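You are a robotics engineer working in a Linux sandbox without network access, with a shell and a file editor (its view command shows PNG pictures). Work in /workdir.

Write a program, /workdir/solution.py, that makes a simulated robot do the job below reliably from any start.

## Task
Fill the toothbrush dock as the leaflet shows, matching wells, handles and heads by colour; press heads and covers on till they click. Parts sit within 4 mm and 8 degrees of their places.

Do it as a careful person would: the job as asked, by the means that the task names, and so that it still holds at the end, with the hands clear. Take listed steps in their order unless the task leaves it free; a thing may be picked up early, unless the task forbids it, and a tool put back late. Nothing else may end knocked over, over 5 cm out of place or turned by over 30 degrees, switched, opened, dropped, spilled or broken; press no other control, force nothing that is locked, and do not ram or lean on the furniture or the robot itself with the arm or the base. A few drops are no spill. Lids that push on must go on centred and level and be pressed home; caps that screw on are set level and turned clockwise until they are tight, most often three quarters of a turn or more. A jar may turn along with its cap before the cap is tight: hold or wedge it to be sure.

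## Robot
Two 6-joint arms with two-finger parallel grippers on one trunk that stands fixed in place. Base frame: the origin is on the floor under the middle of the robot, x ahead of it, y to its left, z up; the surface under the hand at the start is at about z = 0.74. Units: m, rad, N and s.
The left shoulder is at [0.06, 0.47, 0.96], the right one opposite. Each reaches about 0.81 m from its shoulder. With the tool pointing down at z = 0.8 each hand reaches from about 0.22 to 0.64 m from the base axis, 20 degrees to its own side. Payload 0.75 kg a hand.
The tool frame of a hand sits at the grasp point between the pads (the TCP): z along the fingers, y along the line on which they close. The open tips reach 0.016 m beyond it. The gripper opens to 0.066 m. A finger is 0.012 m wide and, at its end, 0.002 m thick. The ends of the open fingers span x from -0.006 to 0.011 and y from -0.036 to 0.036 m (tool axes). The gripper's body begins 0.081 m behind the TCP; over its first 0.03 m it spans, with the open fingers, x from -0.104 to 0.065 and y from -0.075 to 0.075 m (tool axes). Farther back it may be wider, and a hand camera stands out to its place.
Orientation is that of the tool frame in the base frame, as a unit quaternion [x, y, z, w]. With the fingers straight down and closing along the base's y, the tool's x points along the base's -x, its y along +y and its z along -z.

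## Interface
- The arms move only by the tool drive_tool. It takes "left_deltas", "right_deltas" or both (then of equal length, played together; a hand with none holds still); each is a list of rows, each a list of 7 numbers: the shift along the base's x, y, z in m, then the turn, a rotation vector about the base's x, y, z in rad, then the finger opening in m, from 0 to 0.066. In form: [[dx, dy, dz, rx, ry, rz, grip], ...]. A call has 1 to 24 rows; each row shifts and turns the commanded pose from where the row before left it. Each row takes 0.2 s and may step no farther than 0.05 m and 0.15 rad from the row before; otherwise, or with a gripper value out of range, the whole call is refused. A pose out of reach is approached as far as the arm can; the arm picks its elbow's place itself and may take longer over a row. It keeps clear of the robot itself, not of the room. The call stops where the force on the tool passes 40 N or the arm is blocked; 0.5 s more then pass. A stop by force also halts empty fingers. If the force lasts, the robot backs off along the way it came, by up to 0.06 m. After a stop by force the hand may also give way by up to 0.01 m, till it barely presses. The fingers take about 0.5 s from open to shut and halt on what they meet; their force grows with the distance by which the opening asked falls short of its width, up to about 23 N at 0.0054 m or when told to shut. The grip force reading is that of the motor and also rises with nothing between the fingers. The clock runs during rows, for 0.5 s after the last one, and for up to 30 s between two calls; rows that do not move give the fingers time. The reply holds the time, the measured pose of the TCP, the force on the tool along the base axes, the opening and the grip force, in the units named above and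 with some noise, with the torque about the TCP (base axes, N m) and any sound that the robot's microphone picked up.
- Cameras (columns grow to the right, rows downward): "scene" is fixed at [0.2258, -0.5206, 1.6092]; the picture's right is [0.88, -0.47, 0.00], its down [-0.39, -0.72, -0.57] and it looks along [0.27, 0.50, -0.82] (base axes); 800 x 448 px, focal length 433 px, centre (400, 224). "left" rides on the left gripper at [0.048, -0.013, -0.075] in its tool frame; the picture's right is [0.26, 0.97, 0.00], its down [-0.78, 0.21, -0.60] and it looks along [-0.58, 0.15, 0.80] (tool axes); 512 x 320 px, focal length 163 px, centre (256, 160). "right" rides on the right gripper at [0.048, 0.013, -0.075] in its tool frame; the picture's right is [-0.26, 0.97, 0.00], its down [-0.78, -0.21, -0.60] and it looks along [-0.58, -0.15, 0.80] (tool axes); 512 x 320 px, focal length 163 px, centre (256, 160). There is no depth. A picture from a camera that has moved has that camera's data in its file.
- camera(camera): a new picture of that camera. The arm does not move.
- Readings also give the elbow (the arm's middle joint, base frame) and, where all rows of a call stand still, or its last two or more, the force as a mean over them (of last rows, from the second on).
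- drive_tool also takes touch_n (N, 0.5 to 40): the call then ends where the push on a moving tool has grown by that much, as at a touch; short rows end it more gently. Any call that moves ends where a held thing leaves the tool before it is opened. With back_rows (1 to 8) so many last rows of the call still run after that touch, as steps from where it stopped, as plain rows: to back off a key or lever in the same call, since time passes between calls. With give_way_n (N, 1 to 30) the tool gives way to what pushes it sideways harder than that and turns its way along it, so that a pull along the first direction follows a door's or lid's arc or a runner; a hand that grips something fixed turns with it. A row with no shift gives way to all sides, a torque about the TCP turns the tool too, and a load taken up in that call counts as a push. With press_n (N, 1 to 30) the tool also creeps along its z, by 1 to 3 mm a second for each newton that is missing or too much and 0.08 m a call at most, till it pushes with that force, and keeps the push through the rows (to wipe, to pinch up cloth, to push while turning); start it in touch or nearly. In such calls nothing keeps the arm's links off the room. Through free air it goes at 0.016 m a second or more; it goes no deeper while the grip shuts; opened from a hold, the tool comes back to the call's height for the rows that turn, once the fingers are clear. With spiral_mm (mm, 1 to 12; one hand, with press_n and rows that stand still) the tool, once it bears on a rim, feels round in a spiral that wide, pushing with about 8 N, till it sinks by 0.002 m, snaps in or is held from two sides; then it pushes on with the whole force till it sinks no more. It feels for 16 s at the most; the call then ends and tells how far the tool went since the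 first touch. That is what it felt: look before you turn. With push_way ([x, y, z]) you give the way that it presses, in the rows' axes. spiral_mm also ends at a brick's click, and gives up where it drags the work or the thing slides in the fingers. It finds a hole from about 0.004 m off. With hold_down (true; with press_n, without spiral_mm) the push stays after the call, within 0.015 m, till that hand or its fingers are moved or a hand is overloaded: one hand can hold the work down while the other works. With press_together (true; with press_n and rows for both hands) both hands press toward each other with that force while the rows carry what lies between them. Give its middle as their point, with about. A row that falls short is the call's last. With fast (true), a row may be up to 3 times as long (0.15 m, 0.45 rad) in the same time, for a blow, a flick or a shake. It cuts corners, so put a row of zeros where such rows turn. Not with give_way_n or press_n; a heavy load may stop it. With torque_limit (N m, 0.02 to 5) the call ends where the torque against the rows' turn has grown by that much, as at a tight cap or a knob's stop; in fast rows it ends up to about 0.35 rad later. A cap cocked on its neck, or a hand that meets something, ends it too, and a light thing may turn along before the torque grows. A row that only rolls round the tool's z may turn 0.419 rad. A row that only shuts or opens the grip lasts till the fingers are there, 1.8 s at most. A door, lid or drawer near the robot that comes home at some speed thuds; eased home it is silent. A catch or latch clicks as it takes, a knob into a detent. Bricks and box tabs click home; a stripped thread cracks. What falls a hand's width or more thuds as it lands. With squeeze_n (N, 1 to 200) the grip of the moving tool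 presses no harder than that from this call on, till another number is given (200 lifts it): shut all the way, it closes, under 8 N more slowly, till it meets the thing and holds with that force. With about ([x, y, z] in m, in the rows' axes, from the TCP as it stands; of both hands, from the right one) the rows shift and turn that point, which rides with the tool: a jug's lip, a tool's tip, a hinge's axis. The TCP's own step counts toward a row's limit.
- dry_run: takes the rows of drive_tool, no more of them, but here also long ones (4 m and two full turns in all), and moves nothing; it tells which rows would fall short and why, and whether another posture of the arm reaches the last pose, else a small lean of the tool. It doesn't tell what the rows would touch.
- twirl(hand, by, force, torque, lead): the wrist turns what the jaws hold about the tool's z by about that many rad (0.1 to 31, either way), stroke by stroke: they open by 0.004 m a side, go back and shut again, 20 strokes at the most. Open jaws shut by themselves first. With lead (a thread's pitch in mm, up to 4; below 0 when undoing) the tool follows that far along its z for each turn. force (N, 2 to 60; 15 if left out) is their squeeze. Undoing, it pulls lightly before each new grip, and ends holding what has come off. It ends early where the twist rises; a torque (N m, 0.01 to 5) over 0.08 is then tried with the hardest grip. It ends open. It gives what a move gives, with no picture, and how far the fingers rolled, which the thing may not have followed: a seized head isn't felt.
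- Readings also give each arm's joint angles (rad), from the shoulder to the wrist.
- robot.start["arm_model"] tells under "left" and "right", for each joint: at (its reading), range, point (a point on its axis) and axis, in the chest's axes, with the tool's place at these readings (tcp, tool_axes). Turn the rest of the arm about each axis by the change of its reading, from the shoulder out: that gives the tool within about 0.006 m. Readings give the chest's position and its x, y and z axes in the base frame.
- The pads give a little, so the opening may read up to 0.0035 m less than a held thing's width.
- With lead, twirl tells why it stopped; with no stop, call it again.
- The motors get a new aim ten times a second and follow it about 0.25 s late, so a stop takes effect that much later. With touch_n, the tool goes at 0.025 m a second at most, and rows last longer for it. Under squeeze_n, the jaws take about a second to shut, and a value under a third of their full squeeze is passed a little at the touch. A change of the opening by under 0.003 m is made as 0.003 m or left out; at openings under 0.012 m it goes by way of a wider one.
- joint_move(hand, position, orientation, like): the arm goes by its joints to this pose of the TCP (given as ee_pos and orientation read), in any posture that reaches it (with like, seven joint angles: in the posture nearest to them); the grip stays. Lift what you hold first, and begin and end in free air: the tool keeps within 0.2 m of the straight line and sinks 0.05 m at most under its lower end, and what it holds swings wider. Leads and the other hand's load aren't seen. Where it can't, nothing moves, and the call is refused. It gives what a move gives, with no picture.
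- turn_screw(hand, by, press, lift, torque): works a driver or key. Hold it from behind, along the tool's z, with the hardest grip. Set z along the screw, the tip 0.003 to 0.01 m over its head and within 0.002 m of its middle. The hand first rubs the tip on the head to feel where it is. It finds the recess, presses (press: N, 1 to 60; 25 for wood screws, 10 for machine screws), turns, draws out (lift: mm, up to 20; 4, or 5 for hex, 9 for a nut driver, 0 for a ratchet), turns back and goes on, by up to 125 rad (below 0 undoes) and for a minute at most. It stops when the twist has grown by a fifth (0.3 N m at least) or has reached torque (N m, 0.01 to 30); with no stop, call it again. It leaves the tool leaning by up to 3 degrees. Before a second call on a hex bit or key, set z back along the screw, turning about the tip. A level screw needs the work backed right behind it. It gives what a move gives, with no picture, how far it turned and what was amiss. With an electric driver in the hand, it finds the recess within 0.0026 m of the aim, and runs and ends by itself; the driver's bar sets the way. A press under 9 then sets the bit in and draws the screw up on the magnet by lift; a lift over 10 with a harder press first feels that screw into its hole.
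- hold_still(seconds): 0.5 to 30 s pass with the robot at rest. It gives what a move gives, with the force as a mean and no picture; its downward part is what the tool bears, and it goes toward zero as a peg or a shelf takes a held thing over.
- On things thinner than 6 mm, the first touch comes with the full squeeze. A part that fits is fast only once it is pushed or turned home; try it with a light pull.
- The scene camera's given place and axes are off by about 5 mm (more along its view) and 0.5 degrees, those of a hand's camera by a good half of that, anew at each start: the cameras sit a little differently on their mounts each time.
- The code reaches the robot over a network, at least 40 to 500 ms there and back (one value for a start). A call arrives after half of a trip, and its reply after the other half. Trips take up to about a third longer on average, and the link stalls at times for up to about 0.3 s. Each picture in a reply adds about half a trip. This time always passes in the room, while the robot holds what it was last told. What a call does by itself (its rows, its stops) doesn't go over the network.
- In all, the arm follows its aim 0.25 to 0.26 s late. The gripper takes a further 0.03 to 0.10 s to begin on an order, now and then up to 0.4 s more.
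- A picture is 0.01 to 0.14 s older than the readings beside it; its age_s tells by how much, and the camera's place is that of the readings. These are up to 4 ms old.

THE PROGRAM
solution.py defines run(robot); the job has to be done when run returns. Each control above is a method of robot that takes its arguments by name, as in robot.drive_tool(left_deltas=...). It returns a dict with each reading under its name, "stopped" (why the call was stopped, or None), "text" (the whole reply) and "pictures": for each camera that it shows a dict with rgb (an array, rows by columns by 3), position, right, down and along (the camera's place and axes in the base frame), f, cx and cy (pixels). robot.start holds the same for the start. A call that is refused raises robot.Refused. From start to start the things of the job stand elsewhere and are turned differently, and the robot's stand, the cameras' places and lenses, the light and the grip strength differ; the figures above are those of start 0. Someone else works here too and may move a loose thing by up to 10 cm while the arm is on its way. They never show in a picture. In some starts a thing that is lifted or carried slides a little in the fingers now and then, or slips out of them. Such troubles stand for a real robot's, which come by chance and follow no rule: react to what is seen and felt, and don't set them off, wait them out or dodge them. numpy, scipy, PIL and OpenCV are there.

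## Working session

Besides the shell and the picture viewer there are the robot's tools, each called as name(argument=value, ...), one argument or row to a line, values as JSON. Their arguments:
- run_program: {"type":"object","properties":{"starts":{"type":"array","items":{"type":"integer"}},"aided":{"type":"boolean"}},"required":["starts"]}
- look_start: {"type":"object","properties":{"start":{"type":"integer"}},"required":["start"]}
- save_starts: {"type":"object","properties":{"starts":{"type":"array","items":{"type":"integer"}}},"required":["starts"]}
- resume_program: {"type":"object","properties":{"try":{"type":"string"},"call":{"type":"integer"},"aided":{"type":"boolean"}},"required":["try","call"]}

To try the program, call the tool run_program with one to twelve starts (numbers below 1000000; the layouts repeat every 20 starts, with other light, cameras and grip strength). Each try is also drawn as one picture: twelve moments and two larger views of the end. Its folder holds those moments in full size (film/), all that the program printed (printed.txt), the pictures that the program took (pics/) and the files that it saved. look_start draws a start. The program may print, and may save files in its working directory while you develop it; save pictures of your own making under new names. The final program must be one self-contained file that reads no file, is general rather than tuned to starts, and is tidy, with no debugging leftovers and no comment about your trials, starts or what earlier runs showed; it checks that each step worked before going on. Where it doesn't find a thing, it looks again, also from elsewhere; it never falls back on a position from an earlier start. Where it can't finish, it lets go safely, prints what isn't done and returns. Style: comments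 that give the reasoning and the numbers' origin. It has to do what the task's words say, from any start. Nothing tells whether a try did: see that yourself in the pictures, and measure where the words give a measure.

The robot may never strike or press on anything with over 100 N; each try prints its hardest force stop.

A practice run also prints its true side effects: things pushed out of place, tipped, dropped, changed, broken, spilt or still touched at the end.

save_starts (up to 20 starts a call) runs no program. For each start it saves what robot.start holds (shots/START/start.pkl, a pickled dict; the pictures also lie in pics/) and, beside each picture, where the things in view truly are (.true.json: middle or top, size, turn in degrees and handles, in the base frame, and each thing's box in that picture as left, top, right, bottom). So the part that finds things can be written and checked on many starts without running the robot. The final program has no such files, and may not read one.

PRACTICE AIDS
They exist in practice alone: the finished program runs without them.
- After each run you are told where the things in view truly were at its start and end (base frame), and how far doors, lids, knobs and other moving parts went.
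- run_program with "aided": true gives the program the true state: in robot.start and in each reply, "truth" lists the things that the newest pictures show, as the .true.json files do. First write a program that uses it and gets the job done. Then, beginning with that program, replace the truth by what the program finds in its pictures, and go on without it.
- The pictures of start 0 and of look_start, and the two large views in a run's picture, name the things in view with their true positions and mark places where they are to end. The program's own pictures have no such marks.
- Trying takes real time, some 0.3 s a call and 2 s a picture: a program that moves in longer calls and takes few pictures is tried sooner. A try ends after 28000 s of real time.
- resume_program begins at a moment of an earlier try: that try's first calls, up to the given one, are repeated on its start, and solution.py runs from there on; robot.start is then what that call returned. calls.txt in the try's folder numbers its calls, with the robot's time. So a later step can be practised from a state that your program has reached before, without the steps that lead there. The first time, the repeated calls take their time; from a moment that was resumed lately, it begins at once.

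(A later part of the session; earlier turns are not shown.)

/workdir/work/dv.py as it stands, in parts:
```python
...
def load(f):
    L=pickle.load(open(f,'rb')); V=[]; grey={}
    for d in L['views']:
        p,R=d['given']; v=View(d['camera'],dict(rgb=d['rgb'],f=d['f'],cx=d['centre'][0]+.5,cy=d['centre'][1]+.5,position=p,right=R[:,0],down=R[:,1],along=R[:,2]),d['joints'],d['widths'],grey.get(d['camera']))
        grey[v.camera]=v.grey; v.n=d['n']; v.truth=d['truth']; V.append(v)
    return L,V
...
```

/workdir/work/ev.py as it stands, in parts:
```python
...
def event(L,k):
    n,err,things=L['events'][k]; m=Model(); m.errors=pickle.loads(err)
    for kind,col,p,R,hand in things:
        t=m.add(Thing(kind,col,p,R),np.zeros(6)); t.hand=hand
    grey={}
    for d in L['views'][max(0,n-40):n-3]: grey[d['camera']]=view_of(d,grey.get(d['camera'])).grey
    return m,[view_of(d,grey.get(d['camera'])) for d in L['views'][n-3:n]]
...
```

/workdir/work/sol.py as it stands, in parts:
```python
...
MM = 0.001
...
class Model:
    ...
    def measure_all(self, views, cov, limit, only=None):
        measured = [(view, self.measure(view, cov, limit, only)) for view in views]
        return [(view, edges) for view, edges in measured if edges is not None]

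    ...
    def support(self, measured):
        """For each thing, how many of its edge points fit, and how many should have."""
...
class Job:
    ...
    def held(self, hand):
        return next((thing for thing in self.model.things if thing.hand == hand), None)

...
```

```bash
cd /workdir; cat src/f_planning.py
```

```text
# ---------------------------------------------------------------- planning

# Cylinders (height, radius in mm) that enclose each part.
BULK = {"handle": ((121, 14), (139, 2)), "head": ((68, 7.5),), "cover": ((84, 13),), "pump": ((126, 17),)}
# The heads' board has a row of pegs for covers and a row of pins for heads (x, y, height and radius in mm).
PEGS = np.array([[x, y, 19, radius] for x in (-75, -25, 25, 75) for y, radius in ((32, 10), (-32, 2))]) * MM
# In passing the hand keeps this far from things, and farther from the other arm, which the robot guards itself.
MARGIN, ARM_MARGIN = 0.02, 0.05


def strain(q):
    """How awkward a posture is: 0 if easy, infinite near a joint's end, a stretched elbow or a straight wrist."""
    room = np.concatenate([q - JOINT_LOW, JOINT_HIGH - q, q[..., 2:3] - STRAIGHT - 0.2, np.abs(q[..., 4:5]) - 0.1], -1)
    return np.where((room > 0.12).all(-1), (np.maximum(0.4 - room, 0) ** 2).sum(-1) * 12, np.inf)


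class World:
    """What one arm has to keep clear of: the table, the things but those in `ignore`, what stands round the work, and
    the other arm at the postures in `others`."""

    def __init__(self, model, hand, others=(), ignore=(), extra=()):
        self.model, self.hand = model, hand
        things = [thing for thing in (*model.things, *extra) if not thing.hand and thing not in ignore]
        self.boxes = [thing for thing in things if thing.kind in BOXES]
        rods = [[*thing.position, *thing.axes[:, 2], height * MM, radius * MM]
                for thing in things for height, radius in BULK.get(thing.kind, ())]
        rods += [[*(thing.position + thing.axes[:, :2] @ peg[:2]), *UP, *peg[2:]]
                 for thing in things for peg in thing.pegs]
        self.rods = np.reshape(rods, (-1, 8))
        self.far, self.far_aside = free_depths(model)
        load = next((thing for thing in model.things if thing.hand == OTHER[hand]), None)
        centres, radii = arm_balls(model, OTHER[hand], np.reshape(others, (-1, 6)), OPEN, load)
        large = radii > 3 * MM
        self.balls = centres[:, large].reshape(-1, 3), np.tile(radii[large], len(centres))

    def distance(self, points):
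        """From each of n points to the things; negative inside."""
        nearest = np.full(len(points), np.inf)
        for box in self.boxes:
            beyond = np.abs((points - box.position) @ box.axes - box.solid.centre) - box.solid.half
            nearest = np.minimum(nearest, np.linalg.norm(np.maximum(beyond, 0), axis=1) + np.minimum(beyond.max(1), 0))
        feet, ways, (lengths, radii) = self.rods[:, :3], self.rods[:, 3:6], self.rods[:, 6:].T
        along = points @ ways.T - (feet * ways).sum(1)
        out = np.sqrt(np.abs(spatial.distance.cdist(points, feet, "sqeuclidean") - along ** 2)) - radii
        along = np.maximum(-along, along - lengths)
        rods = np.where((along > 0) & (out > 0), np.hypot(along, out), np.maximum(along, out))
        return np.minimum(nearest, rods.min(1, initial=np.inf))

    def room(self, points):
        """From each point to the table, the robot's own deck (to x = 0.22, 0.1 m high, as dry_run tells), the leaflet
        (0.27 m high and leaning back), and a layer of 0.12 m beside the leaflet where other things may lie."""
        x, y, height = np.moveaxis(points - TABLE * UP, -1, 0)
        deck = np.maximum(x - 0.22, height - 0.1)
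        leaflet = np.maximum.reduce([self.far + 0.35 * height - x, height - 0.27, np.abs(y) - 0.33])
        beside = np.maximum.reduce([self.far_aside + 0.02 - x, height - 0.12, 0.29 - np.abs(y)])
        return np.minimum.reduce([height, deck, leaflet, beside])

    def apart(self, centres, radii):
        """From the balls of each posture to the other arm, less what its margin exceeds the usual one by."""
        centres, radii = centres[:, radii > 3 * MM], radii[radii > 3 * MM]
        gaps = spatial.distance.cdist(centres.reshape(-1, 3), self.balls[0]) - self.balls[1]
        return (gaps.min(1, initial=np.inf).reshape(centres.shape[:2]) - radii).min(1) - ARM_MARGIN + MARGIN

    def clearance(self, q, width, load=None):
        """The least gap at each of n postures; minus infinity for those out of reach."""
        gaps, width = np.full(len(q), -np.inf), np.broadcast_to(width, len(q))
        valid = np.nonzero(~np.isnan(q).any(1))[0]
        for batch in np.array_split(valid, len(valid) // 100 + 1):
            centres, radii = arm_balls(self.model, self.hand, q[batch], width[batch], load)
            free = np.minimum(self.distance(centres.reshape(-1, 3)).reshape(centres.shape[:2]), self.room(centres))
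            gaps[batch] = np.minimum((free - radii).min(1), self.apart(centres, radii))
        return gaps

    def route(self, start, goal, width, load, rng):
        """Joint waypoints that keep the margin, except near the two ends, where it has to grow from what it is there;
        None if there are none. They are chosen among postures above and behind the ends and some random high ones."""
        ends = np.array([start, goal])
        spots, axes = chain(self.hand, ends)[:2]
        gaps = self.clearance(ends, width, load)

        def roomy(q):
            need = (gaps - 1.5 * MM + 0.15 * spatial.distance.cdist(chain(self.hand, q)[0], spots)).min(1)
            return self.clearance(q, width, load) >= np.minimum(need, MARGIN)

        def free(one, other):
            return all(roomy(np.linspace(a, b, int(np.abs(b - a) @ [50, 50, 40, 20, 20, 8]) + 2)).all()
                       for a, b in itertools.pairwise(legs(one, other)))

        if free(start, goal):
            return [goal]
        nodes = []
        for q, spot, tool in zip(ends, spots, axes):
            shifts = [length * way for length in (0.04, 0.08, 0.14) for way in (UP, -tool[:, 2], UP - tool[:, 2])]
            nodes += [*solve_joints(self.hand, spot + shifts, np.tile(tool, (9, 1, 1)), q),
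                      *(q + np.outer((0.15, 0.3, 0.5), [0, -1, 0.3, 0, 0, 0]))]
            nodes += [np.r_[waist, -0.4, 1.6, q[3:]] for waist in np.linspace(start[0], goal[0], 3)]
        nodes += list(start + rng.random((30, 1)) * (goal - start) + rng.normal([0, -0.4, 0, 0, 0, 0], 0.3, (30, 6)))
        nodes = np.array(nodes)[np.isfinite(strain(np.array(nodes)))]
        nodes = np.concatenate([ends, nodes[roomy(nodes)]])
        lengths = spatial.distance.cdist(nodes, nodes, "chebyshev") + 0.1
        checked = set()
        for _ in range(400):
            onward = csgraph.dijkstra(lengths, indices=1, return_predecessors=True)[1]
            if onward[0] < 0:
                break
            path = [0]
            while path[-1] != 1:
                path.append(onward[path[-1]])
            for one, other in zip(path, path[1:]):
                if (one, other) not in checked and not free(nodes[one], nodes[other]):
                    lengths[one, other] = lengths[other, one] = np.inf
                    break
                checked.add((one, other))
            else:
                return list(nodes[path[1:]])
        return None


# Where along its axis a part may be held (mm, the best first), and where in the tool frame its axis may lie.
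GRIP_HEIGHTS = {"handle": (85, 97, 70), "head": (15, 19), "cover": (58, 68, 46, 75, 34), "pump": (78, 88, 62, 115)}
GRIP_POINTS = np.array([[2.5, 0, 3], [3.5, 0, 8.5], [4, 0, 11.5]]) * MM
# The fingers come in with this gap on each side and leave with that one, over this way; a part is lifted this high.
TAKING_GAP, LEAVING_GAP, STAND_OFF, LIFT = 5 * MM, 2.5 * MM, 0.06, 0.045


class Hold:
    """Ways to hold a part: its foot and its axis in the tool frame, and how much each is disliked. The part's lower
    end points to the tool's +x side, where the camera sees it, or along the fingers."""

    def __init__(self, feet, ways, cost=0):
        self.feet, self.ways, self.cost = np.atleast_2d(feet), np.atleast_2d(ways), cost

    @classmethod
    def all_for(cls, kind):
        rows = [(point - height * MM * way, way, 0.1 * rank ** 2 + 0.15 * depth ** 3 + 0.5 * (slant * DEG - 0.7) ** 2)
                for rank, height in enumerate(GRIP_HEIGHTS[kind]) for depth, point in enumerate(GRIP_POINTS)
                for slant in range(20, 125, 10) for way in [-about(1, slant * DEG)[:, 2]]]
        return cls(*(np.array(column) for column in zip(*rows)))

    @classmethod
    def of(cls, part):
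        return cls(part.position, part.axes[:, 2])

    def one(self, index):
        return Hold(self.feet[index], self.ways[index])

    def matches(self, part):
        """Whether the part lies in the fingers about as this hold has it, so that a plan made for it still serves."""
        slid = abs(Hold.of(part).heights() - self.heights())
        return angle_between(self.ways[0], part.axes[:, 2]) < 10 * DEG and slid < 0.01

    def heights(self):
        """Where on the part the pads are."""
        return ((GRIP_POINTS[1] - self.feet) * self.ways).sum(1)

    def widths(self, part):
        return 2 * np.interp(self.heights() - 4 * MM, part.solid.z, part.solid.r.clip(0.6 * part.radius))

    def tool_poses(self, foot, way, spins):
        """The tool poses, for each hold and each spin about the part's axis, at which the part has this pose."""
        axes = frame_along(way) @ about(2, spins) @ np.swapaxes(frame_along(self.ways), 1, 2)[:, None]
        return foot - (axes @ self.feet[:, None, :, None])[..., 0], axes

    def aligned(self, axes, foot, way):
        """The tool pose nearest to these axes at which the part has this pose."""
        axes = swing(axes @ self.ways[0], way) @ axes
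        return foot - axes @ self.feet[0], axes


def stances(world, part, holds, foot, way, rise, gap, spins):
    """For each hold the best posture with the part at this pose, and its cost. The same motions serve to take a part
    and to set it down: along the fingers with them open by `gap`, and up by `rise` with them shut."""
    positions, axes = holds.tool_poses(foot, way, np.arange(spins) * 2 * np.pi / spins)
    shape, positions, axes = positions.shape[:2], positions.reshape(-1, 3), axes.reshape(-1, 3, 3)
    widths = np.repeat(holds.widths(part), spins) + 2 * gap
    q = world.model.joints_for(world.hand, positions, axes)
    awkward, tight = strain(q), np.full(len(q), np.inf)
    for back, up in ((0, 0), (0, 1), (1, 0), (0.25, 0), (0.55, 0), (0, 0.4)):
        live = np.isfinite(awkward) & (tight > -4 * MM)
        shift = up * rise * UP - back * STAND_OFF * axes[live, :, 2]
        there = world.model.joints_for(world.hand, positions[live] + shift, axes[live], q[live])
        awkward[live] = np.maximum(awkward[live], strain(there) + 10 * (np.abs(there - q[live]).max(1) > 0.9))
        tight[live] = np.minimum(tight[live], world.clearance(there, OPEN if back == 1 else widths[live]))
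    cost = awkward + (np.maximum(8 * MM - tight, 0) / (4 * MM)) ** 2 + 0.1 * q[:, 3] ** 2 + 0.03 * q[:, 5] ** 2
    cost = np.where(np.isfinite(awkward) & (tight > -4 * MM), cost, np.inf).reshape(shape)
    # Held far from its middle, a part that is not upright would swing down between the pads.
    cost += ((np.abs(holds.heights() - part.length / 2) > 0.04) * 20 * (1 - way[2]))[:, None]
    best = np.arange(shape[0]), cost.argmin(1)
    return cost[best], q.reshape(*shape, 6)[best]


def viewpoint(world, now, points, blinds, beside):
    """A posture from which the hand's camera sees the points well: near, clear of the balls in `blinds`, at right
    angles to the direction `beside` that they are seen from already, and not far from the posture `now`."""
    # The part of the picture that the fingers leave free lies 7 to 18 degrees from the tool's z, toward its -x.
    heading, tilt, sideways, pitch, distance = (grid.ravel() for grid in np.meshgrid(
        np.arange(0, 360, 15), (30, 45, 60, 75), (-30, -10, 10, 30), (-7, -18), (0.17, 0.22, 0.28, 0.36, 0.46)))
    axes, (offset, mount) = tool_axes(heading * DEG, tilt * DEG), camera_mount(world.hand)
    sight = (axes @ about(0, sideways * DEG) @ about(1, pitch * DEG))[..., 2]
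    eyes = points.mean(0) - distance[:, None] * sight
    q = world.model.joints_for(world.hand, eyes - axes @ offset, axes)
    live = np.isfinite(strain(q))
    live[live] = world.clearance(q[live], OPEN) > MARGIN + 5 * MM
    if not live.any():
        return None
    q, axes, eyes, sight, distance = q[live], axes[live], eyes[live], sight[live], distance[live]
    rays, (centres, radii) = (points - eyes[:, None]) @ axes, hand_balls(world.hand, OPEN)
    # The picture spans 1.57 by 0.98 focal lengths to each side; a sixth of that is left as a border.
    hidden = (np.abs(rays @ mount[:, :2]) > [1.3, 0.82] * (rays @ mount[:, 2:])).any(2)
    hidden |= behind(offset, offset + rays, centres[0], radii + 4 * MM)
    lines = points[:, None] + np.linspace(0.022, 0.16, 24)[:, None] * unit(eyes[:, None] - points)[:, :, None]
    lines, shape = lines.reshape(-1, 3), lines.shape[:3]
    gaps = np.minimum(world.distance(lines), (spatial.distance.cdist(lines, blinds[0][0]) - blinds[1]).min(1))
    hidden |= gaps.reshape(shape).min(2) < 4 * MM
    cost = (8 * distance + 5 * hidden.mean(1) + 2 * (unit(sight[:, :2]) @ unit(beside[:2])) ** 2 + sight[:, 2] ** 2
            + 0.5 * strain(q) + 0.3 * np.abs(q - now).max(1))
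    return q[cost.argmin()]


def hook(model, spots, ignore):
    """The hand, and its posture at the first spot, whose shut fingertips can pass all the spots most nearly upright."""
    heading, tilt = (grid.ravel() * DEG for grid in np.meshgrid(np.arange(-90, 91, 15), (0, 10, 20, 30)))
    axes, options = tool_axes(heading, tilt), []
    for hand in SIDE:
        q = np.array([model.joints_for(hand, spot - axes @ PADS, axes) for spot in spots])
        gaps = World(model, hand, (), ignore).clearance(q.reshape(-1, 6), 0).reshape(q.shape[:2]).min(0)
        cost = np.where(gaps > 0.01, strain(q).max(0) + 2 * tilt + np.ptp(q, axis=0).max(1), np.inf)
        options.append((cost.min(), hand, q[0, cost.argmin()]))
    cost, hand, q = min(options, key=lambda option: option[0])
    return (hand, q) if cost < np.inf else None


# Heights of a part's foot over its seat (mm): the first is just clear of what it goes into or onto. The arm goes down
# from one to the next and checks that it got there, so that a part on a rim is never pushed more than 4 mm.
STAGES = {"handle": (29, 19, 2), "pump": (29, 19, 2), "head": (23, 14, 10), "cover": (82, 72, 13, 5)}
# Heights on a handle at which its head and its cover sit.
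SEAT_HEIGHT = {"head": 120.7 * MM, "cover": 111.7 * MM}
# A plan that costs less than this has room everywhere and needs no awkward posture; a stop on the table costs extra.
EASY, STOP_COST = 2.5, 2
Plan = collections.namedtuple("Plan", "cost hand hold here there")


class Seat(collections.namedtuple("Seat", "kind colour carrier")):
    """The place of one part: a well of the dock, or the top of a handle."""

    def pose(self):
        """Foot and axis of the part when it is home."""
        position, axes = self.carrier.position, self.carrier.axes
        if self.kind in SEAT_HEIGHT:
            return position + SEAT_HEIGHT[self.kind] * axes[:, 2], axes[:, 2]
        well = WELLS[self.carrier.colour.index(self.colour) if self.colour else 4]
        return position + axes @ [well, 0, BOXES["dock"][2] - WELL_DEPTH], UP

    def filling(self):
        foot, way = self.pose()
        return Thing(self.kind, self.colour, foot, frame_along(way))


class Planner:
    """Chooses the next move for one kind of part, as things stand. `whim` adds chance to the choice of hold, so that a
    move that has failed is not repeated just so."""

    def __init__(self, model, joints, kind, rng, whim):
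        self.model, self.joints, self.shape = model, joints, Thing(kind, None, np.zeros(3), EYE)
        self.holds = Hold.all_for(kind)
        self.holds.cost = self.holds.cost + whim * rng.random(len(self.holds.cost))
        for part in model.things:
            if part.hand and part.kind == kind:
                self.holds = Hold(np.vstack([self.holds.feet, part.position]),
                                  np.vstack([self.holds.ways, part.axes[:, 2]]), np.r_[self.holds.cost, EASY])
        self.taking, self.seating = functools.cache(self.taking), functools.cache(self.seating)

    def postures(self, foot, way, ignore, extra=(), rise=LIFT, gap=TAKING_GAP, spins=30):
        """For each hand the costs and postures of all holds with the part at this pose."""
        return {hand: stances(World(self.model, hand, (), ignore, extra), self.shape, self.holds, foot, way, rise, gap,
                              spins) for hand in SIDE}

    def taking(self, part):
        if part.hand:
            count = len(self.holds.cost)
            return {part.hand: (np.r_[np.full(count - 1, np.inf), -EASY], [self.joints[part.hand]] * count)}
        return self.postures(part.position, part.axes[:, 2], [part])

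    def hardship(self, part):
        """The cost of the easiest way to take the part."""
        return min(costs.min() for costs, _ in self.taking(part).values())

    def seating(self, seat, filled=frozenset()):
        foot, way = seat.pose()
        # A part that is on its seat but not home is in nobody's way.
        there = [part for part in self.model.things
                 if part.kind == seat.kind and np.linalg.norm(part.position - foot) < 0.02]
        return self.postures(foot, way, there, [other.filling() for other in filled], STAGES[seat.kind][0] * MM,
                             LEAVING_GAP, 30 if filled else 90)

    def join(self, taking, setting):
        """The best hand and hold for both ends of a move."""
        plans = []
        for hand in taking:
            costs = self.holds.cost + taking[hand][0] + setting[hand][0]
            index = costs.argmin()
            here, there = taking[hand][1][index], setting[hand][1][index]
            plans.append(Plan(costs[index], hand, self.holds.one(index), here, there))
        return min(plans, key=lambda plan: plan.cost)

    def order(self, seats):
        """The seats in the order to fill them: the last is the one that is easiest to reach between all the others."""
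        seats, order = list(seats), []
        while len(seats) > 1:
            last = min(seats, key=lambda seat: min((self.holds.cost + costs).min() for costs, _ in
                                                   self.seating(seat, frozenset(seats) - {seat}).values()))
            seats.remove(last)
            order.insert(0, last)
        return seats + order

    def stops(self, part, near):
        """Poses in which the part can stand or lie free on the table, the best places first."""
        spots = np.mgrid[0.33:0.57:9j, -0.42:0.42:29j, TABLE:TABLE:1j].reshape(3, -1).T
        room = World(self.model, "left", ignore=[part]).distance(spots + 0.01 * UP)
        liking = np.minimum(room, 0.1) - 0.15 * np.abs(spots[:, 1] - near[1]) - 0.15 * np.abs(spots[:, 0] - 0.42)
        for _ in range(10):
            best = liking.argmax()
            if room[best] > 0.045:
                yield spots[best], UP
            if room[best] > part.length / 2 + 0.02:
                for way in about(2, np.arange(0, 360, 60) * DEG)[..., 0]:
                    yield spots[best] + part.radius * UP - part.length / 2 * way, way
            liking[np.linalg.norm(spots - spots[best], axis=1) < 0.07] = -np.inf

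    def by_stop(self, part, seat):
        """The cost of a move to a free place on the table and one from there to the seat (if there is one yet), the
        plan of the first, and the pose at the stop. Standing is liked better than lying, for it does not roll."""
        dock = next(thing for thing in self.model.things if thing.kind == "dock")
        goal = seat.pose()[0] if seat else dock.position
        stops = list(self.stops(part, (self.model.pose(part, self.joints)[0] + 2 * goal) / 3))
        best = np.inf, None, None
        for count, stop in enumerate(sorted(stops[:30], key=lambda stop: -stop[1][2]) + stops[30:]):
            postures = self.postures(*stop, [part])
            plan = self.join(self.taking(part), postures)
            cost = plan.cost + 1 - stop[1][2] + (self.join(postures, self.seating(seat)).cost if seat else 0)
            if cost < best[0]:
                best = cost, plan, stop
            if best[0] < EASY + 0.15 * count:
                break
        return best

    def next_move(self, seats, parts):
        """The part, its seat, the plan, and the stop on the table if the plan leads to one; None if there is no way."""
        best = np.inf, None
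        for rank, seat in enumerate(self.order(seats)):
            plans = sorted(((self.join(self.taking(part), self.seating(seat)), part) for part in parts
                            if part.colour == seat.colour), key=lambda option: option[0].cost)
            options = [(plan.cost, (part, seat, plan, None)) for plan, part in plans]
            if plans and plans[0][0].cost > EASY + STOP_COST:
                part = min((part for _, part in plans), key=self.hardship)
                cost, plan, stop = self.by_stop(part, seat)
                options.append((cost + STOP_COST, (part, seat, plan, stop)))
            for cost, move in options:
                if cost + 4 * rank < best[0]:
                    best = cost + 4 * rank, move
            if best[0] < 4 * (rank + 1) + EASY:
                break
        return best[1]
```

```bash
cd /workdir/work; cat t53.py; cat t40.py; grep -vE 'keys|revise|offset|settle' ../runs/028_start301/debug.txt | sed -n '55,200p' | cut -c1-150 | grep -E 'event|look|TROUBLE|stage|truth yel|aside|fit ' | head -70
```

```text
"""t53.py RUN EVENT...: replay an in-hand look, as is and with the prior swung"""
from t40 import *
L=pickle.load(open(f'../runs/{sys.argv[1]}/log.pkl','rb')); rng=np.random.default_rng(0)
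ks=list(map(int,sys.argv[3:])) or [k for k,e in enumerate(L['events']) if any(t[4] for t in e[2])]
for k in ks:
  for sw in eval(sys.argv[2]):
    m,V=event(L,k); m.cov[:40,:40]*=0.03**2
    held=[t for t in m.things if t.hand][0]; p0=held.position.copy(); a0=held.axes[:,2].copy()
    for t in m.things: m.loosen(t,DRIFT)
    R=about(1,sw*DEG); held.position=PADS+R@(held.position-PADS); held.axes=R@held.axes
    m.update(V,(10,5,2),only=[t for t in m.things if t is not held]); t0=time.time()
    s=m.pursue(V,held,IN_HAND+[0,.3*MM,0,.01,0,.01],rng)
    p,R,_=m.pose(held,V[0].joints); c=p+R[:,2]*held.length/2; t=truth_of(L,L['events'][k][0],held,c)
    print(k,held,sw,'tilt %.1f/%s'%(np.arccos(R[2,2])/DEG,t and t['tilt']),np.int_(s),'%.2f'%(s[0]/s[1]),t and (c-t['centre'])*1e3,'moved %.1f'%(np.linalg.norm(held.position-p0)*1e3),'%.1fs'%(time.time()-t0))
"""replay in-hand looks with a perturbed prior: t40.py KIND RUN..."""
from ev import *
def truth_of(L,n,th,c):
    T=[t for v in L['views'][n-3:n] for t in v['truth'] if th.kind==t['name'].split()[-1] and (th.colour not in COLOURS or th.colour in t['name'])]
    return min(T,key=lambda t:np.linalg.norm(c-t['centre'])) if T else None
def replay(L,k,rng,reps=3):
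    out=[]
    for r in range(reps):
        m,V=event(L,k); m.cov[:40,:40]*=0.03**2
        held=[t for t in m.things if t.hand][0]
        for t in m.things: m.loosen(t,DRIFT)
        R=about(1,rng.normal()*2.5*DEG); held.position=PADS+R@(held.position-PADS)+rng.normal(size=3)*[2,0,2]*MM; held.axes=R@held.axes
        m.update(V,(10,5,2),only=[t for t in m.things if t is not held]); t0=time.time()
        s=m.pursue(V,held,IN_HAND+[0,.3*MM,0,.01,0,.01],rng)
        p,R,_=m.pose(held,V[0].joints); out.append(np.r_[p,R[:,2],s,time.time()-t0])
    out=np.array(out); c=out[:,:3].mean(0)+out[:,3:6].mean(0)*held.length/2
    t=truth_of(L,L['events'][k][0],held,c)
    return m,V,held,out,t,c
if __name__=='__main__':
  for run in sys.argv[2:]:
    L=pickle.load(open(f'../runs/{run}/log.pkl','rb')); rng=np.random.default_rng(0)
    for k,e in enumerate(L['events']):
        if any(t[0]==sys.argv[1] and t[4] for t in e[2]):
            m,V,held,o,t,c=replay(L,k,rng)
            print(run,k,'foot sd %.2f'%(np.linalg.norm(o[:,:3].std(0))*1e3),'tilt',np.arccos(o[:,5])/DEG,t and t['tilt'],'sup',o[:,6:8].mean(0).astype(int),t and (c-t['centre'])*1e3,'%.1fs'%o[:,8].mean())
   event 3
   vs truth yellow handle [ 1.2 -0.5 20.7] tilt 0.7/1 [0.76, 0.9] hold [46.6  0.8 76.2]
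TROUBLE the yellow handle is not where it was
  worst fit 0.65 afresh False
fit yellow handle left t 267 cost 0.12 slant 30 [48.   0.3 80.3] q [ 0.7  0.9  0.9 -0.1  0.8  0.1]
  look yellow handle [ 97 195] dock [147 178] | low:
   event 4
   vs truth yellow handle [ 0.5 -0.4 16. ] tilt 0.2/1 [0.774, 0.914] hold [48.2  0.3 81. ]
  look yellow handle [ 86 191] dock [153 199] | low:
   event 5
   vs truth yellow handle [ 0.7 -0.5 17.8] tilt 0.6/1 [0.765, 0.904] hold [47.6  0.3 79. ]
TROUBLE the yellow handle is not where it was
  worst fit 0.66 afresh False
fit yellow handle left t 408 cost 0.20 slant 28 [45.7 -0.5 81.9] q [ 0.7  1.   0.8 -0.1  0.9  0. ]
  look yellow handle [ 88 182] dock [160 203] | low:
   event 6
   vs truth yellow handle [ 0.  -0.6 23.2] tilt 0.3/0 [0.769, 0.908] hold [45.2 -0.4 80.7]
  look yellow handle [ 87 190] dock [161 197] | low: cover [10 29]
   event 7
   vs truth yellow handle [-0.1 -1.  22.2] tilt 0.4/0 [0.757, 0.896] hold [46.2 -0.3 81.9]
  stage 19 [ 0.4 -0.6 22.2] [-0.2 -0.2 -1.6]
  stage 18 [ 1.4 -1.8 22. ] [ 0.2 -0.7  0.2]
  stage 32 [ 0.9 -0.8 33.4] [ 0.3  0.3 -1.1]
  look yellow handle [ 92 188] dock [152 193] | low: cover [13 38]
   event 8
   vs truth yellow handle [-0.3 -0.9 20.6] tilt 1.0/1 [0.763, 0.903] hold [47.9 -0.3 82.2]
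  look yellow handle [ 91 192] dock [157 196] | low:
   event 9
   vs truth yellow handle [ 0.1 -0.4 20.9] tilt 0.5/0 [0.759, 0.899] hold [47.9 -0.3 81.9]
  stage 19 [ 0.4 -0.4 21. ] [-0.3 -0.7  0.1]
  stage 2 [ 6.5 -5.2 21.2] [ 2.  -0.4  6. ]
  stage 1 [ 6.8 -5.5 21.2] [-4.7  4.3  3.6]
  stage 32 [-0.2 -0.5 33.9] [-3.7  2.6 -1.9]
  look yellow handle [ 93 193] dock [161 207] | low:
   event 10
   vs truth yellow handle [ 0.5 -1.3 17.4] tilt 0.9/0 [0.765, 0.904] hold [50.5 -0.3 83.7]
  look yellow handle [ 97 192] dock [162 198] | low:
   event 11
   vs truth yellow handle [-0.5 -0.9 17.2] tilt 0.5/1 [0.762, 0.901] hold [49.7 -0.3 84.4]
  stage 19 [-1.1  1.1 20. ] [-2.7  1.8 -1.6]
  stage 2 [ 5.9 -4.7 17.9] [ 2.8 -1.8  6.2]
  stage 1 [ 5.9 -4.9 18. ] [-0.6  0.5  3.2]
  stage 32 [ 2.2 -0.1 34.6] [ 0.4 -0.5 -1.2]
  look yellow handle [ 94 193] dock [146 193] | low:
   event 12
   vs truth yellow handle [ 0.3 -1.1 16.9] tilt 1.4/1 [0.769, 0.908] hold [52.5 -0.3 84.2]
  look yellow handle [ 91 193] dock [153 188] | low:
   event 13
   vs truth yellow handle [-0.  -0.3 16.4] tilt 0.2/1 [0.765, 0.904] hold [52.4 -0.3 84.6]
  stage 19 [-1.6  1.6 20.9] [-2.9  2.5 -2.5]
  stage 2 [ 5.2 -3.7 16.3] [-3.2  2.4  4.3]
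  stage 1 [ 6.4 -4.8 16.4] [-0.5 -0.3  4.8]
  stage 32 [ 0.2 -1.  34.2] [ 3.8 -3.8 -1.4]
TROUBLE the yellow handle does not go in
  worst fit 0.66 afresh False
fit yellow handle left t 612 cost 0.10 slant 30 [51.9 -0.6 85.6] q [ 0.7  0.9  0.9 -0.   0.8 -0.1]
  look yellow handle [ 95 192] dock [162 203] | low:
   event 14
   vs truth yellow handle [-0.4 -0.5 15. ] tilt 0.8/1 [0.775, 0.914] hold [50.8 -0.6 87.3]
  look yellow handle [ 98 197] dock [156 195] | low:
   event 15
   vs truth yellow handle [-0.8 -0.8 16.7] tilt 0.2/0 [0.768, 0.907] hold [50.3 -0.6 85.8]
  stage 19 [ 0.2  0.7 17.6] [ 0.9 -1.8 -1.5]
  stage 2 [ 5.1 -5.3 16.3] [-0.4  0.1  5.7]
  stage 1 [ 5.7 -5.8 16.3] [-0.8  0.6  5.7]
  stage 32 [ 0.3 -1.  32.5] [ 0.6 -0.9 -1.1]
  look yellow handle [ 95 194] dock [148 195] | low:
   event 16
   vs truth yellow handle [-0.6 -1.  16.1] tilt 1.2/1 [0.768, 0.908] hold [51.5 -0.6 85.1]
  look yellow handle [ 96 192] dock [150 197] | low:
```

```bash
cd /workdir/work; cat > t71.py <<'E'
"""t71.py RUN [EVENT...]: score along the held part's axis"""
from t40 import *
L=pickle.load(open(f'../runs/{sys.argv[1]}/log.pkl','rb'))
ks=list(map(int,sys.argv[2:])) or [k for k,e in enumerate(L['events']) if any(t[4] for t in e[2])][::3]
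S=np.arange(-30,31,2)
print(' '*22,*['%3d'%s for s in S])
for k in ks:
    m,V=event(L,k); held=[t for t in m.things if t.hand][0]; p0=held.position.copy(); out=[]; t0=time.time()
    for s in S:
        held.position=p0+s*MM*held.axes[:,2]
        f,d=m.support(m.measure_all(V,m.cov*0,2,[held]))[held]; out.append(f-0.3*d)
    print('%3d %-14s %.1f'%(k,held,time.time()-t0),*['%3d'%s for s in out])
E
python3 t71.py 028_start301 1 2 3 4 6 9 14; python3 t71.py 028_start707; python3 t71.py 028_start1025
```

```text
                       -30 -28 -26 -24 -22 -20 -18 -16 -14 -12 -10  -8  -6  -4  -2   0   2   4   6   8  10  12  14  16  18  20  22  24  26  28  30
  1 yellow handle  0.6  20  18  21  23  28  29  27  32  34  38  40  43  44  51  59  73  50  51  55  49  53  54  44  42  39  32  37  31  27  30  21
  2 yellow handle  0.6  22  24  24  26  28  27  31  35  39  41  39  42  46  45  56  73  43  47  47  49  46  46  39  42  36  35  38  28  28  22  19
  3 yellow handle  0.6  29  29  34  35  40  50  37  32  33  30  31  37  28  23  25  27  23  27  31  29  29  24  24  21  20  23  19  14  15  10   5
  4 yellow handle  0.6  27  31  37  40  42  49  52  59  50  36  45  39  41  42  31  38  31  27  33  29  28  39  28  23  25  14  11  12  11   5  -2
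  6 yellow handle  0.6  38  40  37  50  49  41  36  34  35  35  35  32  36  38  31  34  30  27  31  30  32  30  27  22  24  15  15  12  12   8   8
  9 yellow handle  0.6  35  34  36  34  41  39  39  37  34  36  39  33  35  29  24  34  27  28  27  25  21  24  24  28  24  24  14  17  15  11  12
 14 yellow handle  0.6  22  29  33  36  35  41  38  40  56  42  40  39  35  36  35  38  33  27  29  30  27  24  23  18  23  22  19  18  11  13   6
                       -30 -28 -26 -24 -22 -20 -18 -16 -14 -12 -10  -8  -6  -4  -2   0   2   4   6   8  10  12  14  16  18  20  22  24  26  28  30
  1 blue handle    0.6  31  33  36  39  48  56  58  62  61  60  66  63  64  70  69  74  64  61  62  60  59  62  59  59  55  50  51  51  47  49  41
  6 pink handle    0.6  18  17  18  22  23  23  26  24  30  34  34  37  40  40  49  62  51  45  46  50  52  48  52  44  40  43  39  42  34  29  30
 13 yellow handle  0.6  32  29  31  39  35  41  41  45  48  46  47  53  58  61  73  99  79  61  62  56  55  60  59  58  55  56  62  60  60  56  47
 18 blue head      0.6 -16 -18 -18 -18 -20 -16 -17 -11  -7   0  -2   1   5   9  22  50  35  24  11   2   5  -1  -2  -3  -7  -9 -11 -12 -14 -17 -14
 25 green head     0.5 -31 -28 -29 -26 -25 -23 -17 -13 -11  -4  -1   2   8  10  26  55  33  20   8   9   4   0  -4  -6  -8 -10 -12 -14 -13 -13 -13
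 30 yellow head    0.6 -15 -17 -17 -18 -22 -18 -13 -10  -7  -2   0  11  12  10  24  55  28  20   7   1  -3  -2  -1  -8  -6  -5  -8  -9 -11 -13 -12
 37 cover          0.6  18  18  25  32  32  36  41  47  48  46  52  55  61  61  80 101  86  76  74  52  52  43  39  42  35  37  26  27  20  13  12
 42 cover          0.6  18  27  25  26  32  31  32  43  43  41  47  47  56  59  57 109  91  78  58  52  43  38  37  24  26  31  35  27  22  24  19
 47 cover          0.6   0  -3   1   0   3   4   4   2   3   6  12  12  19  29  30  64  41  43  27  12  24  15  15  13  17  11  11  15  11  12   9
                       -30 -28 -26 -24 -22 -20 -18 -16 -14 -12 -10  -8  -6  -4  -2   0   2   4   6   8  10  12  14  16  18  20  22  24  26  28  30
  2 blue handle    0.6  43  53  57  61  70  70  71  85  85  89  97  98 102 114 117 124 120 119 112 109 100  99 101  95  90  85  82  80  72  69  66
  7 pink handle    0.6  39  32  32  37  37  42  42  45  45  51  57  59  75  81  82  88  88  79  85  78  78  79  76  75  73  68  71  63  62  57  47
 14 yellow handle  0.6  60  65  70  74  79  78  86  82  84  84  96  88  88 100 111 142 118 103 103  97  97  97  90  89  89  83  80  78  75  75  66
 21 cover          0.5  -4  -1  -3  -2   3   2   6   7   5   7  10  10  11  19  33  46  31  31  29  26  30  20  25  15  16  14  14   9   6   3   7
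 28 blue head      0.6 -20 -23 -21 -27 -24 -23 -16  -9  -9  -8  -1   4  10  13  24  52  28  21   9   4  -1   0  -2  -2  -4  -8  -7 -11 -12 -16 -17
 35 green head     0.5 -12 -21 -21 -19 -15 -15 -11  -9 -10  -6  -3   5   0   4   9  35  14  13   6   4   0   0  -1  -4  -4  -6  -8  -9  -9  -5  -8
 40 yellow head    0.5 -14 -13 -20 -20 -16 -14 -10  -8  -5  -2   1   2   6   6  13  44  21  13   6   9   2  -3   0   0  -4  -1  -5  -5  -7  -7  -5
 47 cover          0.5  20  21  22  21  18  22  28  26  25  27  22  23  23  36  44  68  48  29  26  17  18  17  22  13  15   9  10   9   3   1   1
 50 cover          0.5  17  27  22  24  24  27  21  27  26  24  19  23  27  28  35  60  32  22  20  12  13  10   6   9   4   3  -1   3  -1  -4  -1
 53 cover          0.5  23  20  20  25  12  24  22  20  22  19  29  21  22  23  45  63  32  15  17  16  12  10   6   5   2   6   1   1  -1   1  -5
 56 cover          0.5  13  12  12  14  18  15  17  12  16  25  22  18  24  29  36  52  30  31  19  17  10  11   5   5   3   3   1   0  -2   4   5
 63 cover          0.5  19  23  23  27  21  26  26  32  36  40  43  39  42  52  49  68  58  53  55  47  43  40  33  37  35  33  27  31  30  31  24
 68 pump           0.6  27  29  24  27  35  36  43  47  52  63  61  66  73  83 102 132  88  82  65  56  46  35  27  28  26  15  14  14  15  17  22
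```

View /workdir/runs/027_start1025/film.png

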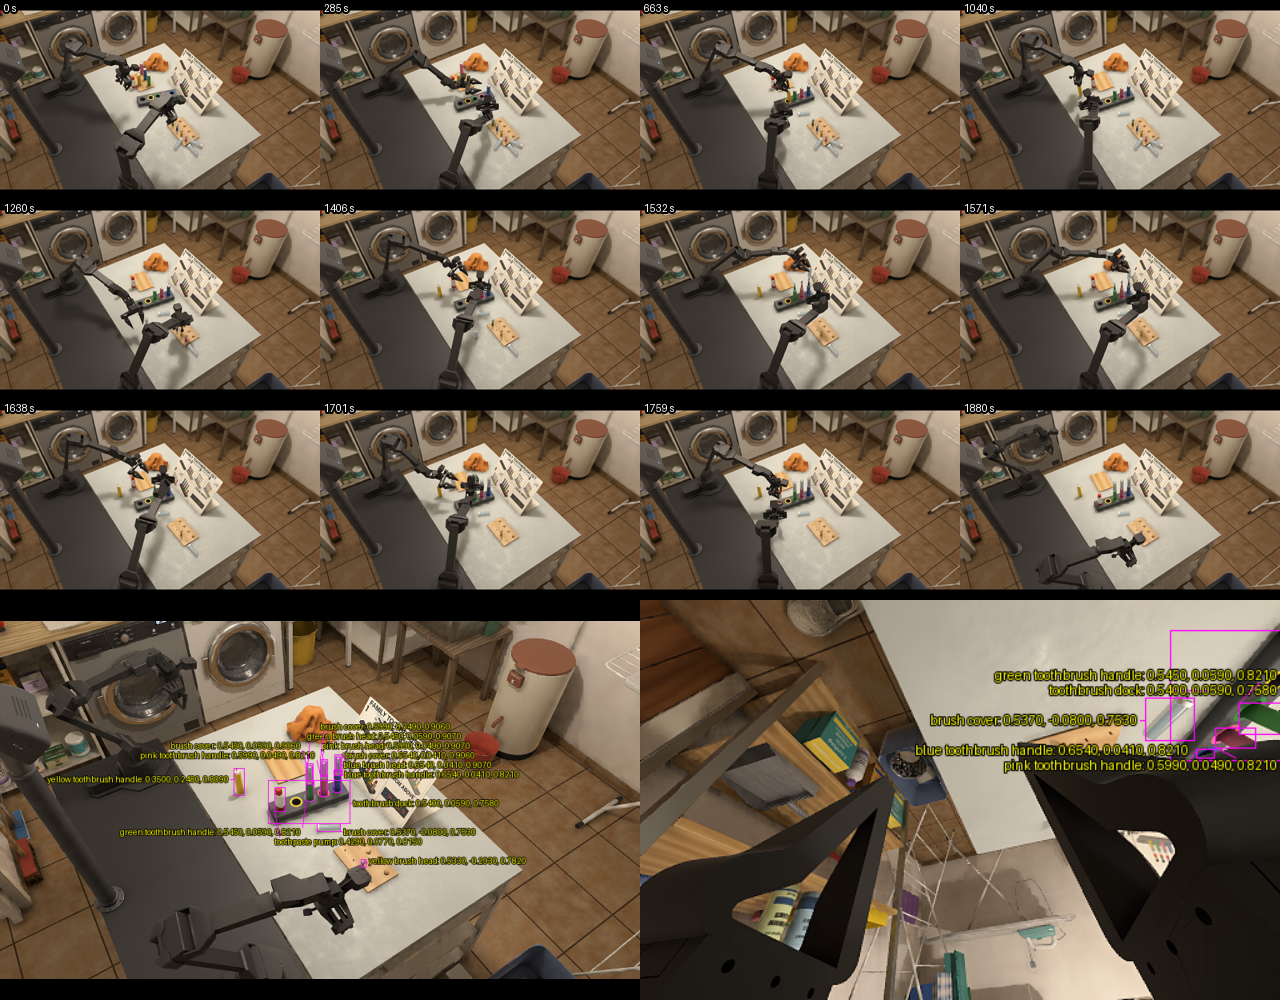

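```bash
cd /workdir; python3 - <<'E'
import itertools
for s in (1025,707):
    L=[l.split() for l in open(f'runs/027_start{s}/calls.txt')]
    out=[]
    for k,g in itertools.groupby(L,key=lambda l:l[3]):
        g=list(g)
        if k=='drive_tool' and len(g)>=12: out.append(f'{g[0][0]}-{g[-1][0]}@{g[0][1]}')
    print(s,out)
E
cat work/mont.py
```

```text
1025 ['45-63@118.4', '220-237@412.4', '277-294@541.1', '332-349@666.8', '389-407@795.5', '441-458@915.3', '636-650@1309.6', '661-672@1352.5', '753-764@1504.6', '876-887@1709.4', '912-926@1766.6']
707 ['326-337@731.0', '422-435@892.0', '458-469@954.0']
import sys
from PIL import Image, ImageDraw
def mont(files,out,cols=2,scale=1.5,crop=None):
    ims=[Image.open(f).convert('RGB') for f in files]
    if crop: ims=[i.crop(crop) for i in ims]
    w=int(max(i.width for i in ims)*scale);h=int(max(i.height for i in ims)*scale)
    W=Image.new('RGB',(w*cols,h*((len(ims)+cols-1)//cols)))
    for k,i in enumerate(ims):
        j=i.resize((int(i.width*scale),int(i.height*scale)),Image.BICUBIC)
        ImageDraw.Draw(j).text((3,3),files[k].split('/')[-1],fill=(255,255,0))
        W.paste(j,((k%cols)*w,(k//cols)*h))
    W.save(out)
if __name__=='__main__':
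    import argparse
    p=argparse.ArgumentParser();p.add_argument('f',nargs='+');p.add_argument('-c',type=int,default=2);p.add_argument('-s',type=float,default=1.5);p.add_argument('-o',default='/workdir/work/z.png');p.add_argument('--crop')
    a=p.parse_args();mont(a.f,a.o,a.c,a.s,tuple(map(int,a.crop.split(','))) if a.crop else None)
```

```bash
cd /workdir/runs/027_start1025; ls pics/*.png | awk -F/ '{print $2}' | awk -F_ '$1>=210 && $1<=445' | tr '\n' ' '; echo; sed -n '212,222p;272,279p' calls.txt | tr '\n' ';'
```

```text
210_right.png 211_scene.png 215_left.png 216_right.png 217_scene.png 226_left.png 227_right.png 228_scene.png 230_left.png 231_right.png 232_scene.png 239_left.png 240_right.png 241_scene.png 244_left.png 245_right.png 246_scene.png 266_scene.png 268_left.png 270_left.png 272_left.png 274_left.png 277_left.png 280_left.png 283_right.png 285_right.png 287_right.png 289_right.png 291_right.png 294_right.png 296_right.png 298_right.png 305_left.png 306_right.png 307_scene.png 327_scene.png 329_left.png 331_left.png 333_left.png 335_left.png 337_left.png 339_left.png 341_left.png 345_right.png 347_right.png 349_right.png 351_right.png 353_right.png 355_right.png 363_left.png 364_right.png 365_scene.png 385_scene.png 387_left.png 389_left.png 391_left.png 393_left.png 395_left.png 397_left.png 399_left.png 401_left.png 405_right.png 407_right.png 409_right.png 411_right.png 414_right.png 416_right.png 423_left.png 424_right.png 425_scene.png 
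212 398.2 s camera;213 398.4 s camera;214 398.5 s camera;215 404.9 s drive_tool;216 407.0 s drive_tool;217 407.1 s camera;218 407.2 s camera;219 407.4 s camera;220 412.4 s drive_tool;221 414.3 s drive_tool;222 416.1 s drive_tool;272 535.4 s drive_tool;273 537.0 s drive_tool;274 537.1 s camera;275 537.3 s camera;276 537.4 s camera;277 541.1 s drive_tool;278 542.9 s drive_tool;279 544.7 s drive_tool;
```

```bash
cd /workdir/runs/027_start1025/pics; python3 /workdir/work/mont.py 226_left.png 227_right.png 230_left.png 231_right.png 239_left.png 240_right.png 244_left.png 245_right.png 305_left.png 306_right.png 363_left.png 364_right.png -c 4 -s 0.9
```

```text
(no output)
```

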